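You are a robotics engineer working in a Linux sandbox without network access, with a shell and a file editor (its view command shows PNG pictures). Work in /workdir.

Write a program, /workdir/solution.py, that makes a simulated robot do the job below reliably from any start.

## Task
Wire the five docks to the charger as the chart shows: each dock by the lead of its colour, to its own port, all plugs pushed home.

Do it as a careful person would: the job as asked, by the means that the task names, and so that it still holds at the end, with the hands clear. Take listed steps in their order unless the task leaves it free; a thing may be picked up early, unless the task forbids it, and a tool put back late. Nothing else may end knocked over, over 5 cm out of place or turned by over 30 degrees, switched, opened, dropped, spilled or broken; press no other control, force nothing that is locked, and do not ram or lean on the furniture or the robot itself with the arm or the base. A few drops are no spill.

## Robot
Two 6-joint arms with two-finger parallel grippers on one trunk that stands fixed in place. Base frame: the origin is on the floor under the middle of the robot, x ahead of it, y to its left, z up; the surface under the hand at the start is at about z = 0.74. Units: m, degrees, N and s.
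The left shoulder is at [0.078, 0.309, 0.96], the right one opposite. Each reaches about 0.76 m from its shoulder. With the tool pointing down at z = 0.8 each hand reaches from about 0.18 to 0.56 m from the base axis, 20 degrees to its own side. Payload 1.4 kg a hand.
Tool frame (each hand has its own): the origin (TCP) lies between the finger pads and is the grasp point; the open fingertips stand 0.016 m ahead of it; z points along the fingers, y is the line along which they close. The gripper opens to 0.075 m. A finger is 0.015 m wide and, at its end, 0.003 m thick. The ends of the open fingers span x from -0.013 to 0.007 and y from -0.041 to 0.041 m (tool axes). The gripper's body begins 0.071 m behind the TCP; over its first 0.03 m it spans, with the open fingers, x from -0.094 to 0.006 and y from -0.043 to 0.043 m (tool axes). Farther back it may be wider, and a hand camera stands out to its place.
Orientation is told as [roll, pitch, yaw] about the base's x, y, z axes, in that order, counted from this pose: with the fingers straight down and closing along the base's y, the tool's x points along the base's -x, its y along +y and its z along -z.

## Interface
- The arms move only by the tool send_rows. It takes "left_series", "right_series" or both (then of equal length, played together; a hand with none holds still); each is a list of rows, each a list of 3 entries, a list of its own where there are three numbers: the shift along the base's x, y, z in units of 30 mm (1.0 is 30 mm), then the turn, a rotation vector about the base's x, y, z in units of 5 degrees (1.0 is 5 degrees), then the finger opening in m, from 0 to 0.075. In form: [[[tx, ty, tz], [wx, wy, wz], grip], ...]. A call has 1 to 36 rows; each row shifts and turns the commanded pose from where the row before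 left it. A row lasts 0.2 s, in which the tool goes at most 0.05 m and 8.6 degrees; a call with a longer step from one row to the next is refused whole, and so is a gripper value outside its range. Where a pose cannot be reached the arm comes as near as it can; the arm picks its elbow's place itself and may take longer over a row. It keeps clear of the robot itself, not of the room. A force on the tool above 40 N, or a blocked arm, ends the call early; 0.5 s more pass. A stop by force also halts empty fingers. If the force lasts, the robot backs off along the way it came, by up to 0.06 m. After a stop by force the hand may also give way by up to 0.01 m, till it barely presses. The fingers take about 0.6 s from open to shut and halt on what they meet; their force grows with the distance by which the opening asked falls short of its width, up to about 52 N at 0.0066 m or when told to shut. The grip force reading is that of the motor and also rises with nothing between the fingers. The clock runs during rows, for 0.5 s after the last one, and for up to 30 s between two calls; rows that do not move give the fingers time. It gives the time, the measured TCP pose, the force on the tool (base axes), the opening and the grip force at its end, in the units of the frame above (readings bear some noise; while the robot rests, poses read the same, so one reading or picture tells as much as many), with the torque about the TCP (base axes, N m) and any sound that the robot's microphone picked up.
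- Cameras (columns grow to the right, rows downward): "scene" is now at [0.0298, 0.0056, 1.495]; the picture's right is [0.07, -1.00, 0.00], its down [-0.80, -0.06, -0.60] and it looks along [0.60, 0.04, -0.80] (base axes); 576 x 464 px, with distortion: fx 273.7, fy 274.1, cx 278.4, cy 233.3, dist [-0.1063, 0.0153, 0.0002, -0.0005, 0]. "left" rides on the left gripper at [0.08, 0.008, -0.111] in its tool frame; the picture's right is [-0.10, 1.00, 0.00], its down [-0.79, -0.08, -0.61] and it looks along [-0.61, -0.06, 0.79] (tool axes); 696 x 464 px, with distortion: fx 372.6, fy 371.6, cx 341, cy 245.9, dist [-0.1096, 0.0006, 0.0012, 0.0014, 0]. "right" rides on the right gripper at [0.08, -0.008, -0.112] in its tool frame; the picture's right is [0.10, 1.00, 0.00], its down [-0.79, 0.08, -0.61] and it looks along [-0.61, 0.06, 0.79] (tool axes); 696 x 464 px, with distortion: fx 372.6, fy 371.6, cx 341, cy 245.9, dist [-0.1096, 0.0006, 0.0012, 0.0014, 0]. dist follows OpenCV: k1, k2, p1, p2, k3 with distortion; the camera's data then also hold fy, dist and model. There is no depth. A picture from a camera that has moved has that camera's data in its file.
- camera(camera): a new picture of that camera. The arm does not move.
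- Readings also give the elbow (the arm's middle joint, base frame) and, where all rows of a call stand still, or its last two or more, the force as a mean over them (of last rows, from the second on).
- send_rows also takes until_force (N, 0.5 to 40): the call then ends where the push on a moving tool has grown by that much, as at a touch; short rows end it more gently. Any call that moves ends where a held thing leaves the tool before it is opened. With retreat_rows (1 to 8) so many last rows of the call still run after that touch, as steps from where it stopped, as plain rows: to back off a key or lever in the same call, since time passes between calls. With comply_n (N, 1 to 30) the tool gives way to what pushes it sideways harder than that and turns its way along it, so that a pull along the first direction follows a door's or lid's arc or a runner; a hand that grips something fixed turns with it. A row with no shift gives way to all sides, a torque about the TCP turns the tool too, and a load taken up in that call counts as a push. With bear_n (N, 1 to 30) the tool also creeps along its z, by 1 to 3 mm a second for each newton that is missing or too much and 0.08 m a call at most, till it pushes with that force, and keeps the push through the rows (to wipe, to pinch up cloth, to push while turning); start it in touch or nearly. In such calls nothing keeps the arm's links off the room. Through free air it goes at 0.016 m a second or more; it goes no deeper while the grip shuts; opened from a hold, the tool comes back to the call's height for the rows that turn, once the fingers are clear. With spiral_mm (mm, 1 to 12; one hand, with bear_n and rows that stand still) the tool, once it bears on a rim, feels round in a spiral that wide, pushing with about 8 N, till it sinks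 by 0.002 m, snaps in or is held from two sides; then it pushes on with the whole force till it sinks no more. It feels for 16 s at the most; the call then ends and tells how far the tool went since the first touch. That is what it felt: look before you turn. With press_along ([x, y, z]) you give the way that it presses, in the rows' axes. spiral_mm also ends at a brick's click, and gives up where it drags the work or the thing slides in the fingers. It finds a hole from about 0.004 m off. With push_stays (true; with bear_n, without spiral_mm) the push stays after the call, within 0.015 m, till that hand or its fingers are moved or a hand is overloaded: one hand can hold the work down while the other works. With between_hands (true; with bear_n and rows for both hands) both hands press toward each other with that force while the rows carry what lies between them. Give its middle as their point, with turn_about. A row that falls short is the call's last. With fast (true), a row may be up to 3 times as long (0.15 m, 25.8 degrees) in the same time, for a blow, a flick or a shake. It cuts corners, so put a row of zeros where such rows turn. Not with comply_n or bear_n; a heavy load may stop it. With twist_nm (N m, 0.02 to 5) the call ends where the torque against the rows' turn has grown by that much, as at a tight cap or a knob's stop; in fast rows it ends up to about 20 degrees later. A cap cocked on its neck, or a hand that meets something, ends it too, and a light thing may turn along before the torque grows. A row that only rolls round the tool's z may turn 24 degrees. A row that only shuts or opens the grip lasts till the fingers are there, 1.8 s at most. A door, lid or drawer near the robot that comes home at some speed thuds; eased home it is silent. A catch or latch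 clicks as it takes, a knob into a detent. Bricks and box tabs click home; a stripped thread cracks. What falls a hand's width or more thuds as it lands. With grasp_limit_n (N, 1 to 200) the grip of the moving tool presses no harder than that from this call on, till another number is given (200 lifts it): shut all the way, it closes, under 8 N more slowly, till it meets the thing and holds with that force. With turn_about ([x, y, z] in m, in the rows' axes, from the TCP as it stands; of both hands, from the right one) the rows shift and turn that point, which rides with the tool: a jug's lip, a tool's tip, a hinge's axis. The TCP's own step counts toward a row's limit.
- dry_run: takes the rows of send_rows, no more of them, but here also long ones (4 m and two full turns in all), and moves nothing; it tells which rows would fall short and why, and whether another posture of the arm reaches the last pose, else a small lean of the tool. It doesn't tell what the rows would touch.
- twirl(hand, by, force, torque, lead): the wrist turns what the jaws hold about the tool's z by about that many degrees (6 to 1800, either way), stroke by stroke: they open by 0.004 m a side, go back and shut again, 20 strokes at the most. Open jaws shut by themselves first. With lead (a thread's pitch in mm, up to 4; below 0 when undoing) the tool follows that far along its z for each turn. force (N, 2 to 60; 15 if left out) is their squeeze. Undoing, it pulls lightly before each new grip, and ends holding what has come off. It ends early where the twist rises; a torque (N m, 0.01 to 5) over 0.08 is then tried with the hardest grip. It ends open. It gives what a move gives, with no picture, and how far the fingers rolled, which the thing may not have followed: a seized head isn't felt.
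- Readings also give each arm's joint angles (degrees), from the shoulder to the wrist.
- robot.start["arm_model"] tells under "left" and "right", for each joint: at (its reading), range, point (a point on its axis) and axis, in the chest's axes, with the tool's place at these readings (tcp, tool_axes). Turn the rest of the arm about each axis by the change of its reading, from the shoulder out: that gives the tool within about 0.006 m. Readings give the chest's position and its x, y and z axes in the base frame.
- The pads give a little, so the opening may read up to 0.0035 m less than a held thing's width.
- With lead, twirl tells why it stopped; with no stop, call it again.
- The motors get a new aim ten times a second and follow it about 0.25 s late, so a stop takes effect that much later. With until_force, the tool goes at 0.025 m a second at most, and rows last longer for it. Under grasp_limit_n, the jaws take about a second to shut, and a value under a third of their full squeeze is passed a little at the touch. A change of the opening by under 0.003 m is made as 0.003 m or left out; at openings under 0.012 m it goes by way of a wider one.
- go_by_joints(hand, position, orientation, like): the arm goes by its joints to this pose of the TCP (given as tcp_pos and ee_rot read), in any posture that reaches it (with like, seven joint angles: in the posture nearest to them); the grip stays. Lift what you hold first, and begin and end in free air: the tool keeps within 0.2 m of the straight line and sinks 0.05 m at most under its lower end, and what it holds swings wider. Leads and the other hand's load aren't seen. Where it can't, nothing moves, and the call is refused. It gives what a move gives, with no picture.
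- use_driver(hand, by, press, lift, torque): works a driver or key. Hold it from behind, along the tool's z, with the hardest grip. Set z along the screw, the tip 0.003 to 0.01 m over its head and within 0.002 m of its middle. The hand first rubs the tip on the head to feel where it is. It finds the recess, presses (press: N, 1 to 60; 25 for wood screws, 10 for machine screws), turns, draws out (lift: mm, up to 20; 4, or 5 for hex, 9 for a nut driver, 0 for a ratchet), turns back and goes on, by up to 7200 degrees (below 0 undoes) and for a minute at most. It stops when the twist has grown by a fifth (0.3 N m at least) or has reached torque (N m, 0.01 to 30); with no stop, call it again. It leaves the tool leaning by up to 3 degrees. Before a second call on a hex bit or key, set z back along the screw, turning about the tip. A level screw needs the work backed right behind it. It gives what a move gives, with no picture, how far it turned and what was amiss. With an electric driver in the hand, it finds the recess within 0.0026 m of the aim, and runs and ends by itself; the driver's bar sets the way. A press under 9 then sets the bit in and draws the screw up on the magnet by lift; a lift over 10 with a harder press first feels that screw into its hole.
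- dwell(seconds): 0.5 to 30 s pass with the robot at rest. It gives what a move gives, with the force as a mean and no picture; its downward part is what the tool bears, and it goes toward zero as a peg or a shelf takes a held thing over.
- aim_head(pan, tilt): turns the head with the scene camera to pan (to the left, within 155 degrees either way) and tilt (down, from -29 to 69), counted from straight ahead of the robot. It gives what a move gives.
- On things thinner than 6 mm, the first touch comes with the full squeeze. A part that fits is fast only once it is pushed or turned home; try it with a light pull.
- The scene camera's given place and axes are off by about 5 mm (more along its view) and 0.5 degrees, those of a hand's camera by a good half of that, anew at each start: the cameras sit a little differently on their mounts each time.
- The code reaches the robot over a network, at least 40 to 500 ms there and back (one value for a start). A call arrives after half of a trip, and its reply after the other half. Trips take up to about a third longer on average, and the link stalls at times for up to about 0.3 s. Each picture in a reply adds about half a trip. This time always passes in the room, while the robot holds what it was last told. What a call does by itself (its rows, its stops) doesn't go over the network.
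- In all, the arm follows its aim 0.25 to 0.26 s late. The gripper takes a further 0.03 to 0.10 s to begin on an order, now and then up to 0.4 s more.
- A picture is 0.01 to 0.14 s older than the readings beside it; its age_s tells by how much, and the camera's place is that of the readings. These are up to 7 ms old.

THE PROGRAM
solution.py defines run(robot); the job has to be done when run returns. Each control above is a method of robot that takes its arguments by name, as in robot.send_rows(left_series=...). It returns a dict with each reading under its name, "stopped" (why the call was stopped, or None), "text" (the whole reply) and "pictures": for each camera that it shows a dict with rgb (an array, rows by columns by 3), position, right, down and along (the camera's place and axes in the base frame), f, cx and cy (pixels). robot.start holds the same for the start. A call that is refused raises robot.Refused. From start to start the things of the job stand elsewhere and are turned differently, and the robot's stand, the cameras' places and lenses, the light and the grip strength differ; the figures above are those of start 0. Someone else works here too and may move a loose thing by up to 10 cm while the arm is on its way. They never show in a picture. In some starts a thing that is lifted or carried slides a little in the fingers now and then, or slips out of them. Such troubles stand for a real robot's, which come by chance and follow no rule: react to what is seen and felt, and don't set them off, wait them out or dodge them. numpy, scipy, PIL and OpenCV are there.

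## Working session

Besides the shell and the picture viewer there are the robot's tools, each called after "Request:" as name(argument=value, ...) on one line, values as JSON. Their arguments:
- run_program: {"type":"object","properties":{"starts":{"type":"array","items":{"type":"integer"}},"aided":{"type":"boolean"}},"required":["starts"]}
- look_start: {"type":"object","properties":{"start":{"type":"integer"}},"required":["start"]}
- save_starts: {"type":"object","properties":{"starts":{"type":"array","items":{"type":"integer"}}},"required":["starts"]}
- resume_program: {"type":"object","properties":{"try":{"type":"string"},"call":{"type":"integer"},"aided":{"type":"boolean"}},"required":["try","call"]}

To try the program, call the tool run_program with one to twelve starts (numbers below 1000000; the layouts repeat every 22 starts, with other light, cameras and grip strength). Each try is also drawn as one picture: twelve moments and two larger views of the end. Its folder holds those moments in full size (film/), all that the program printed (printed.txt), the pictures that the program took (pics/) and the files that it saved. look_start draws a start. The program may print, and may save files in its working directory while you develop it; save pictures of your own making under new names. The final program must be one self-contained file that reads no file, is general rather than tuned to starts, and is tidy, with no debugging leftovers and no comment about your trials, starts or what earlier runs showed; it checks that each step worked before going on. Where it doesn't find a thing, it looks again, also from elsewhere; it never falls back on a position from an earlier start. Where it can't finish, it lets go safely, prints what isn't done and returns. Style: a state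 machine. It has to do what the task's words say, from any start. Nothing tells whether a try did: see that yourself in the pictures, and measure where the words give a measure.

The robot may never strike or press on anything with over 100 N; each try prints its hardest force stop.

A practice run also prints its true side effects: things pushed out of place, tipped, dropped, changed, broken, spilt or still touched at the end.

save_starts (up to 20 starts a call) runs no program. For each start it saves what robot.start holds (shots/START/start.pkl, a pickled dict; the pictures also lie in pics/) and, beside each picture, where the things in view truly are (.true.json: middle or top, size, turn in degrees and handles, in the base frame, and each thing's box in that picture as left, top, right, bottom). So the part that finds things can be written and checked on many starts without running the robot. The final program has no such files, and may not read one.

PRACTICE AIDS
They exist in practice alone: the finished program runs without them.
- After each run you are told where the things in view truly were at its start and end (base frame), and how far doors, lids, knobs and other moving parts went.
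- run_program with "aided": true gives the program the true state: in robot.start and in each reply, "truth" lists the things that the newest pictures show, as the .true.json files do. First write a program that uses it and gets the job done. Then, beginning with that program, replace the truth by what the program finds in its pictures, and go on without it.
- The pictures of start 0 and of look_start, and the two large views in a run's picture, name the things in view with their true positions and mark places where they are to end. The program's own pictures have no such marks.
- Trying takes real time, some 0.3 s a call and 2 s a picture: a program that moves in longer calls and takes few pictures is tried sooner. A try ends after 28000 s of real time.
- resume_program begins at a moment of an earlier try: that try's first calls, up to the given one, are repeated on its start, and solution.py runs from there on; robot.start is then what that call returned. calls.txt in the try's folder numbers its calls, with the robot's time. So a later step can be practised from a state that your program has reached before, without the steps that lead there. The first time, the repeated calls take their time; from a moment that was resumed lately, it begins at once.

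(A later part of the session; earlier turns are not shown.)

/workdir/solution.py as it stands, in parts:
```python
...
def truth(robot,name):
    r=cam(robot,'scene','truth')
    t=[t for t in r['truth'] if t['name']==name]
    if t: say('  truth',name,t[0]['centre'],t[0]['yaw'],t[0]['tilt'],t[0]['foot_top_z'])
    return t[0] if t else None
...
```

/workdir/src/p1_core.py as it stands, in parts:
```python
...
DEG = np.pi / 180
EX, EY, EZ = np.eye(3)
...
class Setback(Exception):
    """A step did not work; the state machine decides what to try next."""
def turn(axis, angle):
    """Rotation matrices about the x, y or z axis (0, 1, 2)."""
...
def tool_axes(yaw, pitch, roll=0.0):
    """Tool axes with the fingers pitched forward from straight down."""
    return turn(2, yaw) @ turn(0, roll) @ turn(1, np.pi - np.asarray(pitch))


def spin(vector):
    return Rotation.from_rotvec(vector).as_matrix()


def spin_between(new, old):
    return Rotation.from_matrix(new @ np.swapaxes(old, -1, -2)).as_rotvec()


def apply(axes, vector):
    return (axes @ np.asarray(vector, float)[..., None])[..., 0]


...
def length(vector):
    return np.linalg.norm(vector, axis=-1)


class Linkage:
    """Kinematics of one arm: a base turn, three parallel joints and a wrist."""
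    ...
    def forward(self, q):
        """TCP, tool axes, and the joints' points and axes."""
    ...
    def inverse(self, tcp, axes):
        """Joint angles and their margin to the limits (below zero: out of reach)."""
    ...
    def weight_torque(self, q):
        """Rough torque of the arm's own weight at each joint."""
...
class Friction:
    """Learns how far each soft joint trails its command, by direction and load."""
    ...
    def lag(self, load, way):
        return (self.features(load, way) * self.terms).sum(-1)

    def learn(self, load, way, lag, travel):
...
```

View /workdir/tmp/a.png

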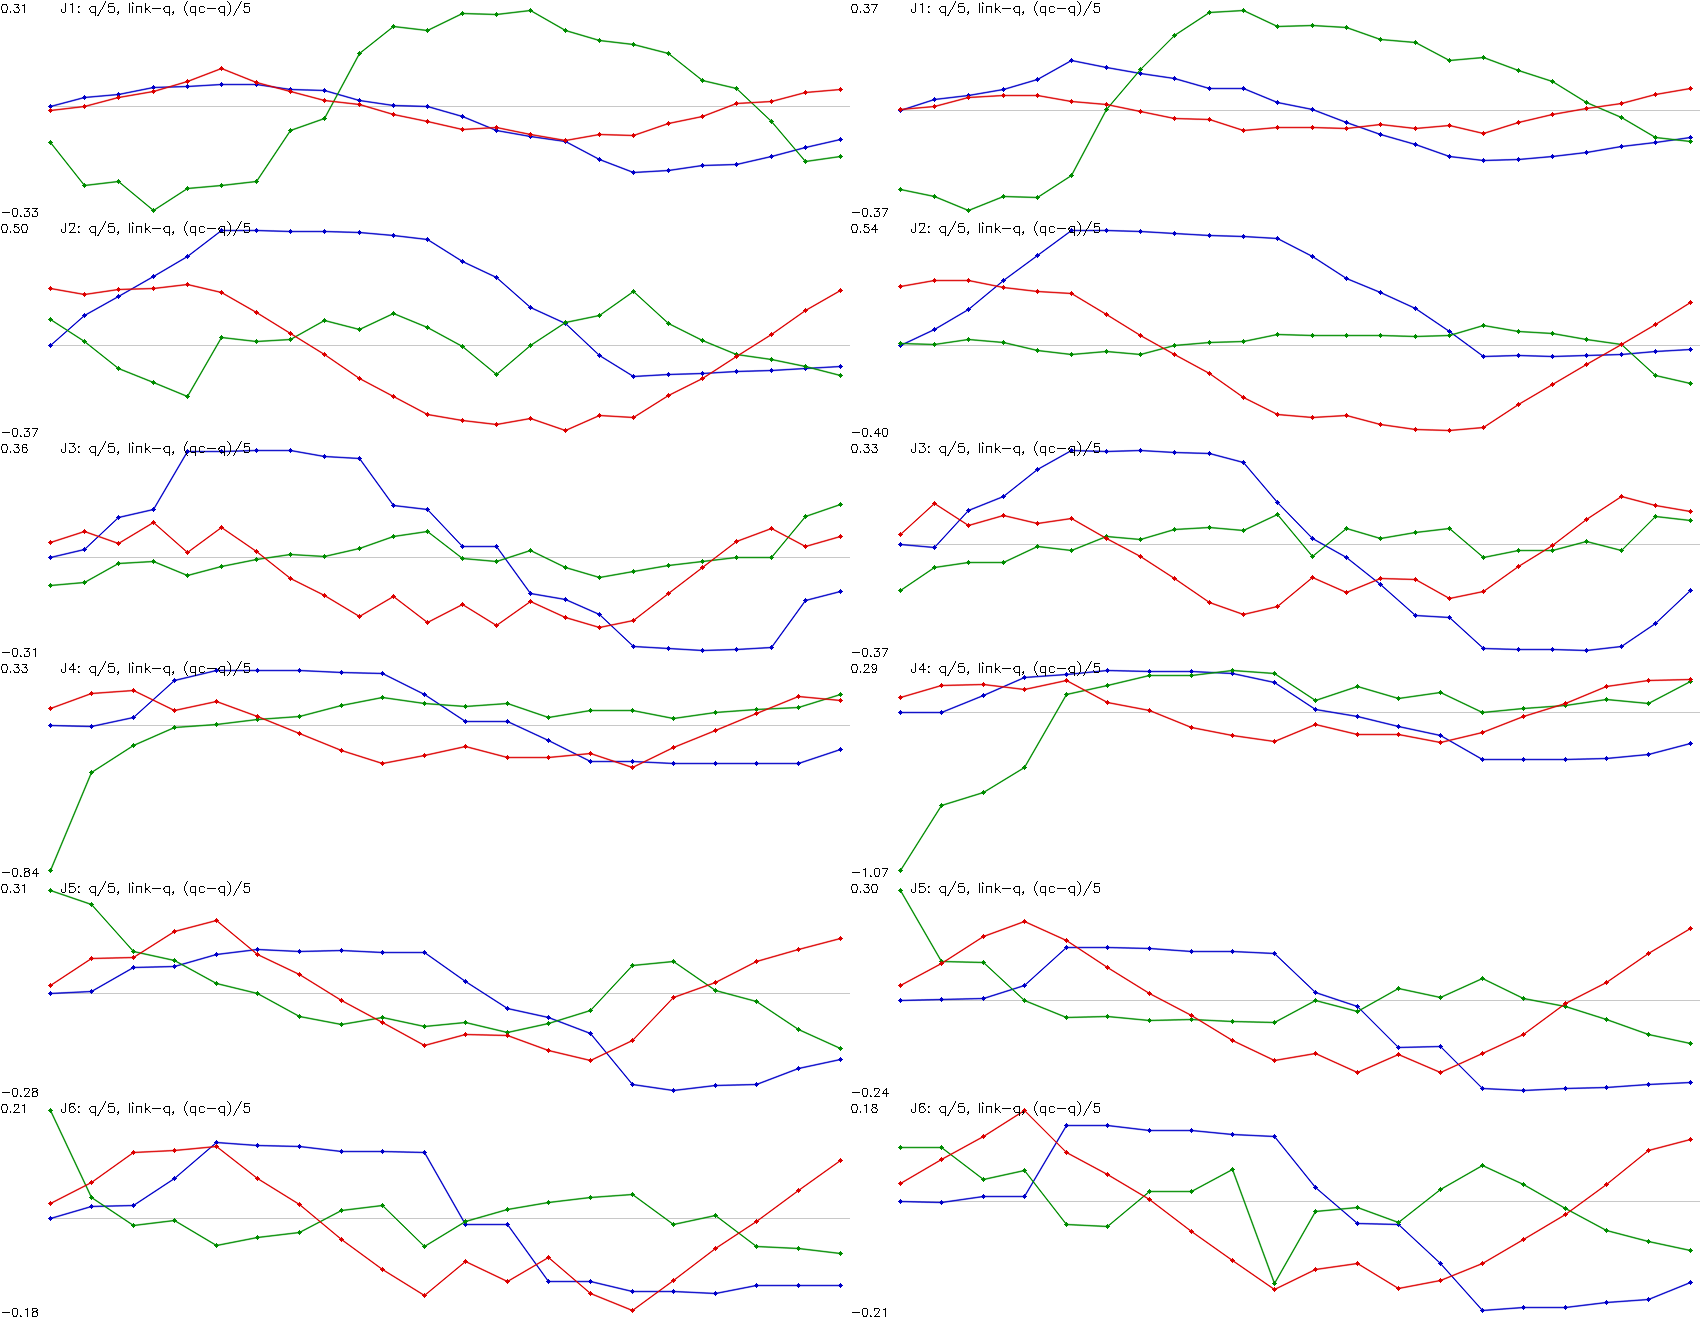

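```bash
cd /workdir; cat > src/p2_arm.py <<'E'


class View:
    """One picture with its lens and the place it was taken from."""

    def __init__(self, picture):
        self.rgb = np.asarray(picture["rgb"])
        self.lens = np.array([[picture["f"], 0, picture["cx"]],
                              [0, picture.get("fy", picture["f"]), picture["cy"]], [0, 0, 1.0]])
        self.dist = np.array(picture.get("dist", np.zeros(5)), float)
        axes = np.transpose([picture["right"], picture["down"], picture["along"]])
        self.told = np.array(picture["position"], float), Rotation.from_matrix(axes).as_matrix()
        self.origin, self.axes = self.told

    def pixels(self, local):
        """Pixels of points in camera axes; points well out of view land far outside."""
        depth = np.maximum(local[..., 2], 1e-4)
        x, y = local[..., 0] / depth, local[..., 1] / depth
        r = np.minimum(x * x + y * y, 2.5)
        k1, k2, p1, p2, k3 = self.dist
        gain = 1 + r * (k1 + r * (k2 + r * k3))
        x0, y0 = np.clip(x, -2, 2), np.clip(y, -2, 2)
        bent = np.stack([x * gain + 2 * p1 * x0 * y0 + p2 * (r + 2 * x0 * x0),
                         y * gain + 2 * p2 * x0 * y0 + p1 * (r + 2 * y0 * y0)], -1)
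        return bent * np.diag(self.lens)[:2] + self.lens[:2, 2]

    def project(self, points):
        return self.pixels((points - self.origin) @ self.axes)

    def sees(self, points, border=0):
        uv = self.project(points)
        return ((uv >= border) & (uv <= np.array(self.rgb.shape[1::-1]) - 1 - border)).all(-1)

    def rays(self, uv):
        uv = np.asarray(uv, float)
        flat = cv2.undistortPointsIter(uv.reshape(-1, 1, 2), self.lens, self.dist, None, None,
                                       (cv2.TERM_CRITERIA_COUNT, 25, 0)).reshape(uv.shape)
        return np.concatenate([flat, np.ones(uv.shape[:-1] + (1,))], -1) @ self.axes.T

    def on_plane(self, uv, axis, value):
        rays = self.rays(uv)
        return self.origin + rays * ((value - self.origin[axis]) / rays[..., axis])[..., None]

    def sample(self, image, points, smooth=cv2.INTER_LINEAR):
        """The image at a grid of points in space; zero where they are out of view."""
        uv = np.clip(self.project(points), -1e4, 1e4).astype(np.float32)
        return cv2.remap(image, uv[..., 0], uv[..., 1], smooth)


# ----------------------------------------------------------------------------
# One arm: where its hand truly is, and how to move it in spite of soft joints.
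# ----------------------------------------------------------------------------

OPEN = 0.075
OFFSET, SHIFT, MOUNT_TURN, MOUNT_SHIFT, PLAY, SAG = (
    slice(0, 6), slice(6, 9), slice(9, 12), slice(12, 15), slice(15, 21), slice(21, 27))
MODEL_PRIOR = np.r_[np.zeros(15), DEG * np.array([.22, .06, .03, 0, .1, 0]),
                    0, .0015, .002, .006, .002, 0]
MODEL_DOUBT = np.r_[DEG * np.array([1, 1.5, 1.5, 4, 4, 4]), [.03] * 3, [.5 * DEG] * 3, [.003] * 3,
                    DEG * np.array([.08, .05, .04, .04, .08, .04]),
                    1e-5, .0007, .001, .002, .002, 1e-5]
SOFTNESS = np.array([.0135, .014, .015, .107, .105, .1])    # radians per newton metre
PLAY_WIDTH = 0.2 * DEG


class Arm:
    def __init__(self, robot, side):
        self.robot, self.side = robot, side
        chest = np.array([0, 0, round(robot.start["chest position"][2], 3)])
        self.linkage = Linkage(robot.start["arm_model"][side], chest)
        self.friction = Friction()
        self.model = MODEL_PRIOR.copy()
        tcp, axes = self.linkage.start
        origin, camera = View(robot.start["pictures"][side]).told
        self.mount = (origin - tcp) @ axes, axes.T @ camera
        self.q = self.command = self.linkage.inverse(tcp, axes)[0]
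        self.slack = np.zeros(6)
        self.grip = OPEN
        self.reply = robot.start
        self.heard = []

    # -- the calibrated model

    def true_pose(self, q, slack, model=None, load=None):
        model = self.model if model is None else model
        load = self.linkage.weight_torque(q) if load is None else load
        tcp, axes, _, _ = self.linkage.forward(
            q + model[OFFSET] - model[PLAY] * slack + model[SAG] * load)
        return tcp + model[SHIFT], axes

    def camera_in_tool(self, model=None):
        model = self.model if model is None else model
        return self.mount[0] + model[MOUNT_SHIFT], spin(model[MOUNT_TURN]) @ self.mount[1]

    def camera_pose(self, tcp, axes, model=None):
        origin, camera = self.camera_in_tool(model)
        return tcp + axes @ origin, axes @ camera

    def joints_for(self, tcp, axes):
        """Motor angles (play left aside) for a true pose, and their margin."""
        q, margin = self.linkage.inverse(tcp - self.model[SHIFT], axes)
        motors = q - self.model[OFFSET] - self.model[SAG] * self.linkage.weight_torque(q)
        limits = self.linkage.limits
        return motors, np.minimum(margin, np.minimum(motors - limits[:, 0], limits[:, 1] - motors).min(-1))

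    @property
    def pose(self):
        return self.true_pose(self.q, self.slack)

    @property
    def width(self):
        return self.reply[self.side + "_width"]

    def look(self):
        view = View(self.robot.camera(camera=self.side)["pictures"][self.side])
        axes = view.told[1] @ self.mount[1].T
        self.note(self.linkage.inverse(view.told[0] - axes @ self.mount[0], axes)[0])
        view.q, view.slack, view.width = self.q, self.slack, self.width
        return self.place(view)

    def place(self, view):
        view.tool = self.true_pose(view.q, view.slack)
        view.origin, view.axes = self.camera_pose(*view.tool)
        return view

    # -- moving

    def note(self, q):
        self.slack = np.clip(self.slack + (q - self.q) / PLAY_WIDTH, -1, 1)
        self.q = q

    def read(self, reply):
        self.reply = reply
        axes = Rotation.from_euler("xyz", reply[self.side + "_ee_rot"], degrees=True).as_matrix()
        self.note(self.linkage.inverse(np.array(reply[self.side + "_tcp_pos"]), axes @ turn(1, np.pi))[0])
        if reply.get("heard"):
            self.heard.append(str(reply["heard"]))

    def send(self, commands, hold):
        """Plays joint commands as rows; returns why the robot stopped, or None."""
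        commands = np.vstack([self.command, commands])
        tcp, axes, _, _ = self.linkage.forward(commands)
        rows = []
        for k in range(1, len(commands)):
            shift, twist = tcp[k] - tcp[k - 1], spin_between(axes[k], axes[k - 1]) / DEG
            n = int(max(length(shift) / 0.049, length(twist) / 8.5)) + 1
            rows += [[(shift / 0.03 / n).tolist(), (twist / 5 / n).tolist(), self.grip]] * n
        rows += [[[0, 0, 0], [0, 0, 0], self.grip]] * hold
        self.command = commands[-1]
        for part in np.array_split(np.arange(len(rows)), (len(rows) + 35) // 36):
            reply = self.robot.send_rows(**{self.side + "_series": [rows[k] for k in part]})
            if reply["stopped"]:
                break
        return reply

    def follow(self, tcp, axes, force=None, hold=2, free=True):
        """Follows true poses, one a row, leading each joint by its friction.

        force: one push per row (newtons, base axes) and the point where it acts.
        """
        links, margin = self.joints_for(tcp, axes)
        if margin.min() < 0.5 * DEG:
            raise Setback("a pose is out of reach")
        loads = self.linkage.weight_torque(links)
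        play = self.model[PLAY]
        start = self.q
        target, link = self.q.copy(), self.q - play * self.slack
        middle = self.friction.lag(loads[0], 0)
        lead = np.clip((self.command - self.q - middle) / (self.friction.lag(loads[0], 1) - middle), -.6, .6)
        way, turned, commands = np.zeros(6), self.q.copy(), []
        for wanted, load in zip(links, loads):
            moves = abs(wanted - link) > np.where(np.sign(wanted - link) == way, 0, 0.08 * DEG)
            new_way = np.where(moves, np.sign(wanted - link), way)
            turned = np.where(new_way != way, target, turned)
            link = np.where(moves, wanted, link)
            target = np.where(moves, wanted + play * new_way, target)
            way = new_way
            commands.append(target + self.friction.lag(load, np.where(way != 0, way, lead * 0.5)))
        commands = np.array(commands)
        if force is not None:
            pushes, point = force
            _, _, points, hinges = self.linkage.forward(links)
            levers = np.cross(hinges, point - self.model[SHIFT] - points)
            commands += apply(levers, pushes) * SOFTNESS
        reply = self.send(commands, hold)
        self.note(turned)
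        self.read(reply)
        if reply["stopped"]:
            self.stopped(reply)
        elif free and force is None and hold >= 2:
            settled = (self.q - turned) * way > 0.7 * DEG
            self.friction.learn(loads[-1], way * settled, self.command - self.q, length(self.q - start))
        return reply["stopped"]

    def stopped(self, reply):
        if "commanded pose" in str(reply["stopped"]):
            self.command = self.q.copy()
            self.unsure = True

    @staticmethod
    def sweep(poses, step, twist, ease=True):
        """Rows through a list of poses, slowing down at the end."""
        legs = [(a, b[0] - a[0], spin_between(b[1], a[1])) for a, b in zip(poses, poses[1:])]
        spans = np.array([max(length(d) / step, length(w) / twist, 1e-6) for _, d, w in legs])
        total = spans.sum()
        tail = [gap for gap in (0.85, 0.3, 0.08) if gap < total * 0.8] if ease else []
        run = total - (tail[0] if tail else 0)
        marks = np.r_[np.linspace(0, run, int(np.ceil(run)) + 1)[1:], total - np.array(tail[1:] + [0] * bool(tail))]
        tcp, axes = [], []
        for mark in marks:
            k = min(np.searchsorted(np.cumsum(spans), mark - 1e-9), len(legs) - 1)
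            (p, a), d, w = legs[k]
            part = (mark - spans[:k].sum()) / spans[k]
            tcp.append(p + d * part)
            axes.append(spin(w * part) @ a)
        return np.array(tcp), np.array(axes)

    def move(self, *poses, step=0.03, twist=6.5 * DEG, hold=2, free=True):
        stop = self.follow(*self.sweep([self.pose, *poses], step, twist), hold=hold, free=free)
        if stop:
            raise Setback(f"the {self.side} arm stopped: {stop}")

    def set_grip(self, opening, rows=3):
        self.grip = float(np.clip(opening, 0, OPEN))
        reply = self.send(np.empty((0, 6)), rows)
        self.read(reply)
        if reply["stopped"]:
            self.stopped(reply)
E
cat > dev/dbg.py <<'E'

import pickle, copy
np.set_printoptions(precision=4,suppress=True,linewidth=220)
def say(*a): print(*a,file=open('say.txt','a'))
class Rec:
    """robot wrapper: counts calls, keeps truth"""
    def __init__(s,robot): s.r=robot; s.start=robot.start; s.Refused=robot.Refused; s.n=0; s.truth={}; s.log=[]
    def __getattr__(s,name):
        f=getattr(s.r,name)
        def g(**k):
            r=f(**k); s.n+=1
            for t in r.get('truth') or []: s.truth[t['name']]=t
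            if r.get('stopped'): say('STOP',r['stopped'])
            if r.get('heard'): say('HEARD',r['heard'])
            return r
        return g
def tr(robot,name):
    t=robot.truth.get(name)
    if t: say('   truth',name,t['centre'],t['yaw'],t['tilt'])
    return t
def go(A,p,R,tag='go',**k):
    p=np.array(p,float); A.move((p,R),**k); rep(A,p,R,tag)
def rep(A,p,R,tag):
    pp,RR=A.pose; say(tag,A.side,'#%d'%A.robot.n,p,'err',((pp-p)*1e3).round(1),(spin_between(RR,R)/DEG).round(1),'F',A.reply[A.side+'_contact_force'],'w',A.width)
def T(y,p,r=0): return tool_axes(y*DEG,p*DEG,r*DEG)
E
python3 - <<'E'
import sys,pickle; sys.path.insert(0,'/workdir/dev')
import numpy as np
C=pickle.load(open('/workdir/tmp/cal0.pkl','rb')); o={}
for h,c in C.items():
    y=c['y']; o[h]=np.r_[y[:6],y[18:21],y[6:9],y[9:12],np.radians([.22,.08,.03,0,.1,0]),y[21:27]].round(6).tolist()
open('/workdir/dev/dbg.py','a').write(f"CAL0={o!r}\n")
E
cat > dev/y1.py <<'E'
def pick(robot,A,name,pitch,width):
    robot.camera(camera='scene'); t=tr(robot,name); yaw=t['yaw']+90; c=np.array(t['centre']); c[2]=0.7455; f=turn(2,yaw*DEG)[:,0]
    R=T(yaw,pitch); p=c-f*0.008; p[2]=0.7545; A.grip=width+0.016
    go(A,p+EZ*0.05,R); A.look(); go(A,p,R,step=0.012); A.look(); A.set_grip(0,4); A.look(); tr(robot,name)
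    go(A,p+EZ*0.04,R,step=0.015); A.look(); tr(robot,name)
def peck(robot,A,name,p,R,dy,dz,f=3):
    q=p+[0,dy,dz]
    go(A,q-EX*0.022,R,step=0.012,tag='back'); go(A,q-EX*0.004,R,step=0.006,tag='near'); A.look(); tr(robot,name)
    n=4; tcp=np.linspace(q-EX*0.002,q+EX*0.003,n); A.follow(tcp,np.array([R]*n),force=(np.linspace(0,f,n)[:,None]*EX,q+EX*0.03),hold=3); rep(A,q,R,'PECK %.1f %.1f'%(dy*1e3,dz*1e3)); A.look(); tr(robot,name)
def run(robot):
    robot=Rec(robot); L,A=Arm(robot,'left'),Arm(robot,'right')
    for a in(L,A): a.model=np.array(CAL0[a.side])
    go(L,[0.25,0.5,1.0],T(0,0))
    name='green flat plug'
    go(A,[0.40,-0.1,0.9],T(45,35))
    pick(robot,A,name,42,0.017)
    R=T(0,42); go(A,[0.47,-0.005,0.80],R); go(A,[0.50,-0.005,0.783],R); A.look(); t=tr(robot,name)
    off=np.array(t['centre'])-A.pose[0]; say('off',off)
    p=np.array([0.541,-0.005,0.773])-off
    for dy,dz in [(0,3),(0,2),(0,1),(0,0),(0,-1),(0,-2),(0,-3),(3,0),(2,0),(-2,0),(-3,0)]:
        peck(robot,A,name,p,R,dy/1e3,dz/1e3)
E
cat src/p1_core.py src/p2_arm.py dev/dbg.py dev/y1.py > solution.py
```

```text
(no output)
```

Request:
run_program(starts=[0], aided=true)

```text
start 0: the program ran to its end; ended at 116 s after 69 calls; force stops 0; side effects: charge green lead a is still touched; picture: runs/017_start0/film.png
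truly, at the start (base frame, m): blue lead middle [0.449, -0.026, 0.743]; blue flat plug middle [0.45, 0.218, 0.745], turned -1.0 degrees; blue small plug middle [0.456, -0.27, 0.746], turned -178.0 degrees; green lead middle [0.451, -0.186, 0.744]; green flat plug middle [0.519, 0.048, 0.746], turned -17.0 degrees; green small plug middle [0.393, -0.422, 0.745], turned 166.0 degrees; pink lead middle [0.514, -0.037, 0.742]; pink flat plug middle [0.516, 0.209, 0.745], turned 0.0 degrees; pink small plug middle [0.511, -0.283, 0.745], turned 180.0 degrees; yellow lead middle [0.332, -0.012, 0.742]; yellow flat plug middle [0.344, 0.234, 0.745], turned -3.0 degrees; yellow small plug middle [0.32, -0.258, 0.745], turned 177.0 degrees; red lead middle [0.389, -0.079, 0.742]; red flat plug middle [0.402, 0.167, 0.745], turned -3.0 degrees; red small plug middle [0.377, -0.323, 0.745], turned 177.0 degrees; cordless toothbrush middle [0.533, 0.38, 0.883], turned -90.0 degrees
truly, at the end (base frame, m): blue lead middle [0.448, -0.026, 0.742]; blue flat plug middle [0.45, 0.218, 0.745], turned -1.0 degrees; green lead middle [0.422, -0.179, 0.749]; green flat plug middle [0.542, -0.009, 0.775], turned -89.0 degrees; pink lead middle [0.515, -0.037, 0.742]; pink flat plug middle [0.516, 0.208, 0.745], turned 5.0 degrees; pink small plug middle [0.511, -0.283, 0.745], turned 180.0 degrees; yellow lead middle [0.332, -0.012, 0.742]; yellow flat plug middle [0.344, 0.234, 0.745], turned -3.0 degrees; yellow small plug middle [0.32, -0.258, 0.745], turned 177.0 degrees; red lead middle [0.386, -0.079, 0.742]; red flat plug middle [0.402, 0.167, 0.745], turned -3.0 degrees; charging chart middle [0.779, 0.055, 0.873], turned -85.0 degrees; cordless face brush middle [0.613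, -0.25, 0.865], turned -90.0 degrees; cordless flosser middle [0.533, 0.29, 0.881], turned -90.0 degrees; cordless toothbrush middle [0.533, 0.38, 0.883], turned -90.0 degrees
```

```bash
cd /workdir; cat runs/017_start0/say.txt
```

```text
go left #1 [0.25 0.5  1.  ] err [-0.2 -0.5 -0.1] [-0.2  0.4  0.1] F [-2.9, -4.0, -2.9] w 0.075
go right #2 [ 0.4 -0.1  0.9] err [-0.9 -0.4 -1.8] [-0.   0.2  0.1] F [-0.2, -0.7, 3.0] w 0.075
   truth green flat plug [0.519, 0.048, 0.746] -17.0 87
go right #4 [0.5167 0.0403 0.8045] err [0.3 0.3 2.6] [ 0.2 -0.  -0.2] F [-6.5, -5.2, 1.8] w 0.0332
go right #6 [0.5167 0.0403 0.7545] err [ 0.3 -0.1  0.8] [-0.1 -0.   0.2] F [0.3, -0.6, 4.5] w 0.0332
   truth green flat plug [0.519, 0.05, 0.747] -16.0 89
go right #10 [0.5167 0.0403 0.7945] err [-0.9 -0.6 -3.1] [-0.1  0.3 -0.1] F [0.4, -0.1, -6.0] w 0.016
   truth green flat plug [0.517, 0.048, 0.781] -17.0 89
go right #12 [ 0.47  -0.005  0.8  ] err [-1.2 -0.5 -1.1] [-0.4  0.2  0.3] F [-4.5, -6.3, 1.9] w 0.016
go right #13 [ 0.5   -0.005  0.783] err [0.8 0.2 0.6] [-0.2 -0.3  0. ] F [-6.2, -4.3, 2.1] w 0.016
   truth green flat plug [0.509, -0.005, 0.773] -89.0 89
off [ 0.0078 -0.0004 -0.0104]
back right #15 [ 0.5112 -0.0046  0.7864] err [-1.5 -1.2 -1.7] [-0.5  0.3  0.2] F [-7.3, -5.8, 1.6] w 0.016
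near right #16 [ 0.5292 -0.0046  0.7864] err [-1.4 -0.8 -1.2] [-0.2  0.2 -0. ] F [-8.2, -6.0, 1.8] w 0.016
   truth green flat plug [0.536, -0.006, 0.775] -90.0 89
PECK 0.0 3.0 right #18 [ 0.5332 -0.0046  0.7864] err [ 1.9 -3.2  1.4] [-0.7  0.4 -0.3] F [-12.9, -6.2, 2.6] w 0.016
   truth green flat plug [0.542, -0.006, 0.778] -90.0 89
back right #20 [ 0.5112 -0.0046  0.7854] err [-0.2 -1.3  0.3] [-0.1  0.1 -0.3] F [8.0, 6.6, -2.8] w 0.016
near right #21 [ 0.5292 -0.0046  0.7854] err [-0.9 -1.7 -1.6] [-0.   0.1 -0.4] F [-7.9, -6.6, 1.0] w 0.016
   truth green flat plug [0.537, -0.006, 0.774] -90.0 89
PECK 0.0 2.0 right #23 [ 0.5332 -0.0046  0.7854] err [ 1.6 -1.6  1.5] [-0.6  0.3  0.2] F [-13.2, -6.8, 2.5] w 0.016
   truth green flat plug [0.542, -0.005, 0.777] -89.0 89
back right #25 [ 0.5112 -0.0046  0.7844] err [-0.1 -0.3 -0.6] [ 0.2  0.1 -0. ] F [8.0, 6.2, -3.0] w 0.016
near right #26 [ 0.5292 -0.0046  0.7844] err [-0.4  0.4 -0. ] [-0.2  0.2  0.1] F [-7.1, -6.2, 2.8] w 0.016
   truth green flat plug [0.537, -0.004, 0.775] -89.0 87
PECK 0.0 1.0 right #28 [ 0.5332 -0.0046  0.7844] err [ 3.8 -2.1  1.6] [-0.4  0.  -0.1] F [-12.1, -6.8, 2.3] w 0.016
   truth green flat plug [0.544, -0.005, 0.776] -89.0 85
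back right #30 [ 0.5112 -0.0046  0.7834] err [0.1 0.1 0.2] [-0.   0.   0.2] F [7.5, 5.5, -2.3] w 0.016
near right #31 [ 0.5292 -0.0046  0.7834] err [-0.2 -0.2 -0.5] [ 0.1 -0.   0.1] F [-8.0, -4.6, 1.9] w 0.016
   truth green flat plug [0.537, -0.005, 0.773] -90.0 85
PECK 0.0 0.0 right #33 [ 0.5332 -0.0046  0.7834] err [ 3.1 -1.3  1.5] [-0.5  0.1  0. ] F [-11.9, -5.9, 2.3] w 0.016
   truth green flat plug [0.544, -0.005, 0.775] -89.0 87
back right #35 [ 0.5112 -0.0046  0.7824] err [-0.5 -0.6 -0.4] [-0.2 -0.  -0.3] F [7.7, 4.6, -3.1] w 0.016
near right #36 [ 0.5292 -0.0046  0.7824] err [-0.7 -0.3 -0.9] [-0.1  0.5  0. ] F [-8.3, -5.3, 1.6] w 0.016
   truth green flat plug [0.536, -0.005, 0.771] -90.0 87
PECK 0.0 -1.0 right #38 [ 0.5332 -0.0046  0.7824] err [ 3.5 -1.4  2.6] [-0.4 -0.2  0.1] F [-12.4, -6.8, 2.8] w 0.016
   truth green flat plug [0.544, -0.005, 0.775] -89.0 87
back right #40 [ 0.5112 -0.0046  0.7814] err [-0.9 -0.1 -1.5] [ 0.1 -0.1 -0.1] F [7.8, 5.7, -3.6] w 0.016
near right #41 [ 0.5292 -0.0046  0.7814] err [-0.6  0.2 -0.5] [ 0. -0. -0.] F [-6.9, -5.4, 1.4] w 0.016
   truth green flat plug [0.537, -0.004, 0.771] -90.0 87
PECK 0.0 -2.0 right #43 [ 0.5332 -0.0046  0.7814] err [ 2.  -1.7  1.2] [-0.7  0.3  0.1] F [-11.8, -7.0, 3.1] w 0.016
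   truth green flat plug [0.542, -0.005, 0.772] -89.0 87
back right #45 [ 0.5112 -0.0046  0.7804] err [ 0.3 -0.2 -0.3] [-0.3  0.1  0.1] F [6.7, 4.9, -3.0] w 0.016
near right #46 [ 0.5292 -0.0046  0.7804] err [-0.1 -0.2 -0.4] [-0.1 -0.   0.1] F [-8.5, -5.9, 1.9] w 0.016
   truth green flat plug [0.537, -0.005, 0.77] -90.0 87
PECK 0.0 -3.0 right #48 [ 0.5332 -0.0046  0.7804] err [ 2.  -2.5  1.3] [-0.9  0.4 -0.1] F [-11.9, -7.3, 3.2] w 0.016
   truth green flat plug [0.542, -0.006, 0.772] -90.0 86
back right #50 [ 0.5112 -0.0016  0.7834] err [-0.9 -1.1 -0.3] [-0.1  0.3  0.1] F [7.5, 4.8, -2.5] w 0.016
near right #51 [ 0.5292 -0.0016  0.7834] err [-0.6 -0.2  0.4] [ 0.   0.2 -0. ] F [-7.9, -5.9, 1.6] w 0.016
   truth green flat plug [0.536, -0.002, 0.773] -90.0 87
PECK 3.0 0.0 right #53 [ 0.5332 -0.0016  0.7834] err [ 2.  -0.8  1.4] [-0.7  0.2  0.3] F [-12.6, -7.1, 2.6] w 0.016
   truth green flat plug [0.542, -0.001, 0.775] -89.0 87
back right #55 [ 0.5112 -0.0026  0.7834] err [-0.6 -0.8 -0.9] [-0.1  0.2 -0.2] F [8.2, 5.4, -2.7] w 0.016
near right #56 [ 0.5292 -0.0026  0.7834] err [-0.1 -0.6 -1.4] [-0.2  0.3 -0.1] F [-8.5, -6.8, 1.7] w 0.016
   truth green flat plug [0.537, -0.003, 0.772] -90.0 87
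PECK 2.0 0.0 right #58 [ 0.5332 -0.0026  0.7834] err [ 2.8 -2.9  1.8] [-0.8  0.2  0.1] F [-10.4, -5.1, 3.2] w 0.016
   truth green flat plug [0.543, -0.004, 0.775] -89.0 87
back right #60 [ 0.5112 -0.0066  0.7834] err [-0.7  0.4 -0.2] [-0.  -0.1  0.1] F [6.4, 4.7, -1.8] w 0.016
near right #61 [ 0.5292 -0.0066  0.7834] err [-0.9 -0.7 -0.8] [-0.1 -0.1  0.1] F [-7.5, -5.0, 2.4] w 0.016
   truth green flat plug [0.536, -0.008, 0.773] -90.0 87
PECK -2.0 0.0 right #63 [ 0.5332 -0.0066  0.7834] err [ 3.4 -0.4  1.9] [-0.5 -0.1  0.1] F [-11.9, -7.0, 2.2] w 0.016
   truth green flat plug [0.544, -0.006, 0.775] -89.0 87
back right #65 [ 0.5112 -0.0076  0.7834] err [-0.1  0.1  0.2] [-0.2  0.  -0.1] F [7.5, 5.5, -2.7] w 0.016
near right #66 [ 0.5292 -0.0076  0.7834] err [-0.7 -0.1 -0.8] [-0.1 -0.  -0.1] F [-7.7, -5.8, 1.5] w 0.016
   truth green flat plug [0.537, -0.008, 0.773] -90.0 87
PECK -3.0 0.0 right #68 [ 0.5332 -0.0076  0.7834] err [ 2.1 -2.1  1.5] [-0.8  0.3 -0. ] F [-12.8, -6.9, 2.3] w 0.016
   truth green flat plug [0.542, -0.009, 0.775] -89.0 87
```

```bash
cd /workdir && ls && cat src/p1_core.py
```

```text
dev
pics
runs
shots
solution.py
src
start0
tmp
import itertools

import cv2
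import numpy as np
from scipy import ndimage
from scipy.optimize import least_squares, linear_sum_assignment
from scipy.spatial.transform import Rotation

# ----------------------------------------------------------------------------
# Geometry. Lengths in metres, angles in radians, z up, x into the sockets.
# ----------------------------------------------------------------------------

DEG = np.pi / 180
EX, EY, EZ = np.eye(3)
TABLE = 0.74
SIDES = ("left", "right")


class Setback(Exception):
    """A step did not work; the state machine decides what to try next."""


def turn(axis, angle):
    """Rotation matrices about the x, y or z axis (0, 1, 2)."""
    angle = np.asarray(angle, float)
    i, j = (axis + 1) % 3, (axis + 2) % 3
    m = np.zeros(angle.shape + (3, 3))
    m[..., axis, axis] = 1
    m[..., i, i] = m[..., j, j] = np.cos(angle)
    m[..., j, i] = np.sin(angle)
    m[..., i, j] = -m[..., j, i]
    return m


def tool_axes(yaw, pitch, roll=0.0):
    """Tool axes with the fingers pitched forward from straight down."""
    return turn(2, yaw) @ turn(0, roll) @ turn(1, np.pi - np.asarray(pitch))


def spin(vector):
    return Rotation.from_rotvec(vector).as_matrix()


def spin_between(new, old):
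    return Rotation.from_matrix(new @ np.swapaxes(old, -1, -2)).as_rotvec()


def apply(axes, vector):
    return (axes @ np.asarray(vector, float)[..., None])[..., 0]


def wrap(angle):
    return (angle + np.pi) % (2 * np.pi) - np.pi


def length(vector):
    return np.linalg.norm(vector, axis=-1)


class Linkage:
    """Kinematics of one arm: a base turn, three parallel joints and a wrist."""

    def __init__(self, model, chest):
        used = [0, 1, 3, 4, 5, 6]
        points = np.array(model["point"])[used] + chest
        tcp = np.array(model["tcp"]) + chest
        self.start = tcp, Rotation.from_matrix(np.transpose(model["tool_axes"])).as_matrix()
        fingers = self.start[1][:, 2]
        wrist = points[5] + fingers * ((points[4] - points[5]) @ fingers)
        self.base = np.r_[points[0, :2], points[1, 2]]
        chain = np.vstack([points[1:4], wrist]) - self.base
        self.shoulder = length(chain[0])
        self.links = length(np.diff(chain, axis=0))
        self.tool = (tcp - wrist) @ self.start[1]
        self.limits = np.tile([-np.pi, np.pi], (6, 1))
        q = self.inverse(*self.start)[0]
        sense = np.sign((self.forward(q)[3] * np.array(model["axis"])[used]).sum(1))
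        room = (np.array(model["range"]) - np.array(model["at"])[:, None])[used] * DEG
        self.limits = np.sort(q[:, None] + sense[:, None] * room, 1)

    def forward(self, q):
        """TCP, tool axes, and the joints' points and axes."""
        slopes = np.cumsum(q[..., 1:4], -1)
        yaw = turn(2, q[..., 0])
        out, across = yaw[..., 0], yaw[..., 1]
        points = [self.base + 0 * out, self.base + self.shoulder * out]
        for k, link in enumerate(self.links):
            slope = slopes[..., k, None]
            points.append(points[-1] + link * (np.sin(slope) * out + np.cos(slope) * EZ))
        wrist = yaw @ turn(1, slopes[..., 2])
        axes = wrist @ turn(0, q[..., 4] - np.pi / 2) @ turn(2, q[..., 5])
        hinges = [EZ + 0 * out, across, across, across, wrist[..., 0], axes[..., 2]]
        return (points[-1] + axes @ self.tool, axes,
                np.stack(points + points[-1:], -2), np.stack(hinges, -2))

    def inverse(self, tcp, axes):
        """Joint angles and their margin to the limits (below zero: out of reach)."""
        wrist = tcp - axes @ self.tool - self.base
        q1 = np.arctan2(wrist[..., 1], wrist[..., 0])
        m = turn(2, -q1) @ axes
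        slope = np.arctan2(m[..., 0, 2], m[..., 2, 2]) % (2 * np.pi)
        upper, fore, hand = self.links
        r = length(wrist[..., :2]) - self.shoulder - hand * np.sin(slope)
        z = wrist[..., 2] - hand * np.cos(slope)
        cosine = (r * r + z * z - upper ** 2 - fore ** 2) / (2 * upper * fore)
        q3 = np.arccos(np.clip(cosine, -1, 1))
        q2 = np.arctan2(r, z) - np.arctan2(fore * np.sin(q3), upper + fore * np.cos(q3))
        q5 = np.pi / 2 - np.arcsin(np.clip(m[..., 1, 2], -1, 1))
        q6 = np.arctan2(m[..., 1, 0], m[..., 1, 1])
        q = np.stack(np.broadcast_arrays(q1, q2, q3, slope - q2 - q3, q5, q6), -1)
        margin = np.minimum(q - self.limits[:, 0], self.limits[:, 1] - q).min(-1)
        return q, np.minimum(margin, q3 - 15 * DEG)

    def weight_torque(self, q):
        """Rough torque of the arm's own weight at each joint."""
        _, axes, points, hinges = self.forward(q)
        centres = np.concatenate([(points[..., 1:4, :] + points[..., 2:5, :]) / 2,
                                  points[..., 5:, :] + axes[..., None, :, 2] * 0.035,
                                  points[..., 5:, :] + axes[..., None, :, 2] * 0.095], -2)
        weights = -9.81 * np.array([1.5, 1.0, 0.45, 0.4, 0.7]) * np.triu(np.ones((6, 5)), -1)
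        levers = weights @ centres - weights.sum(1)[:, None] * points
        return (np.cross(levers, EZ) * hinges).sum(-1)


class Friction:
    """Learns how far each soft joint trails its command, by direction and load."""

    PRIOR = DEG * np.array([[0, 0, .35, 0], [.3, -.05, .3, .105], [-.1, 0, .25, .11],
                            [.3, -.5, .45, .35], [0, -.7, .6, .35], [0, 0, .55, 0]])
    DOUBT = DEG * np.array([[.08, 0, .08, 0], [.3, .04, .15, .02], [.3, .05, .15, .02],
                            [.5, .5, .15, .15], [.15, .5, .12, .15], [.1, 0, .12, 0]])

    def __init__(self):
        self.terms = self.PRIOR.copy()
        self.doubt = np.array([np.diag(d ** 2) for d in self.DOUBT])

    @staticmethod
    def features(load, way):
        return np.stack(np.broadcast_arrays(1.0, load, way, way * abs(load)), -1)

    def lag(self, load, way):
        return (self.features(load, way) * self.terms).sum(-1)

    def learn(self, load, way, lag, travel):
        drift = (0.03 * DEG) ** 2 * (1 + min(travel / (3 * DEG), 12))
        for j in np.nonzero(way)[0]:
            f = self.features(load[j], way[j])
            self.doubt[j] += np.diag([drift, 0, drift / 3, 0])
            spread = self.doubt[j] @ f
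            gain = spread / (f @ spread + (0.1 * DEG) ** 2)
            self.terms[j] += gain * np.clip(lag[j] - f @ self.terms[j], -0.8 * DEG, 0.8 * DEG)
            self.doubt[j] -= np.outer(gain, spread)
```

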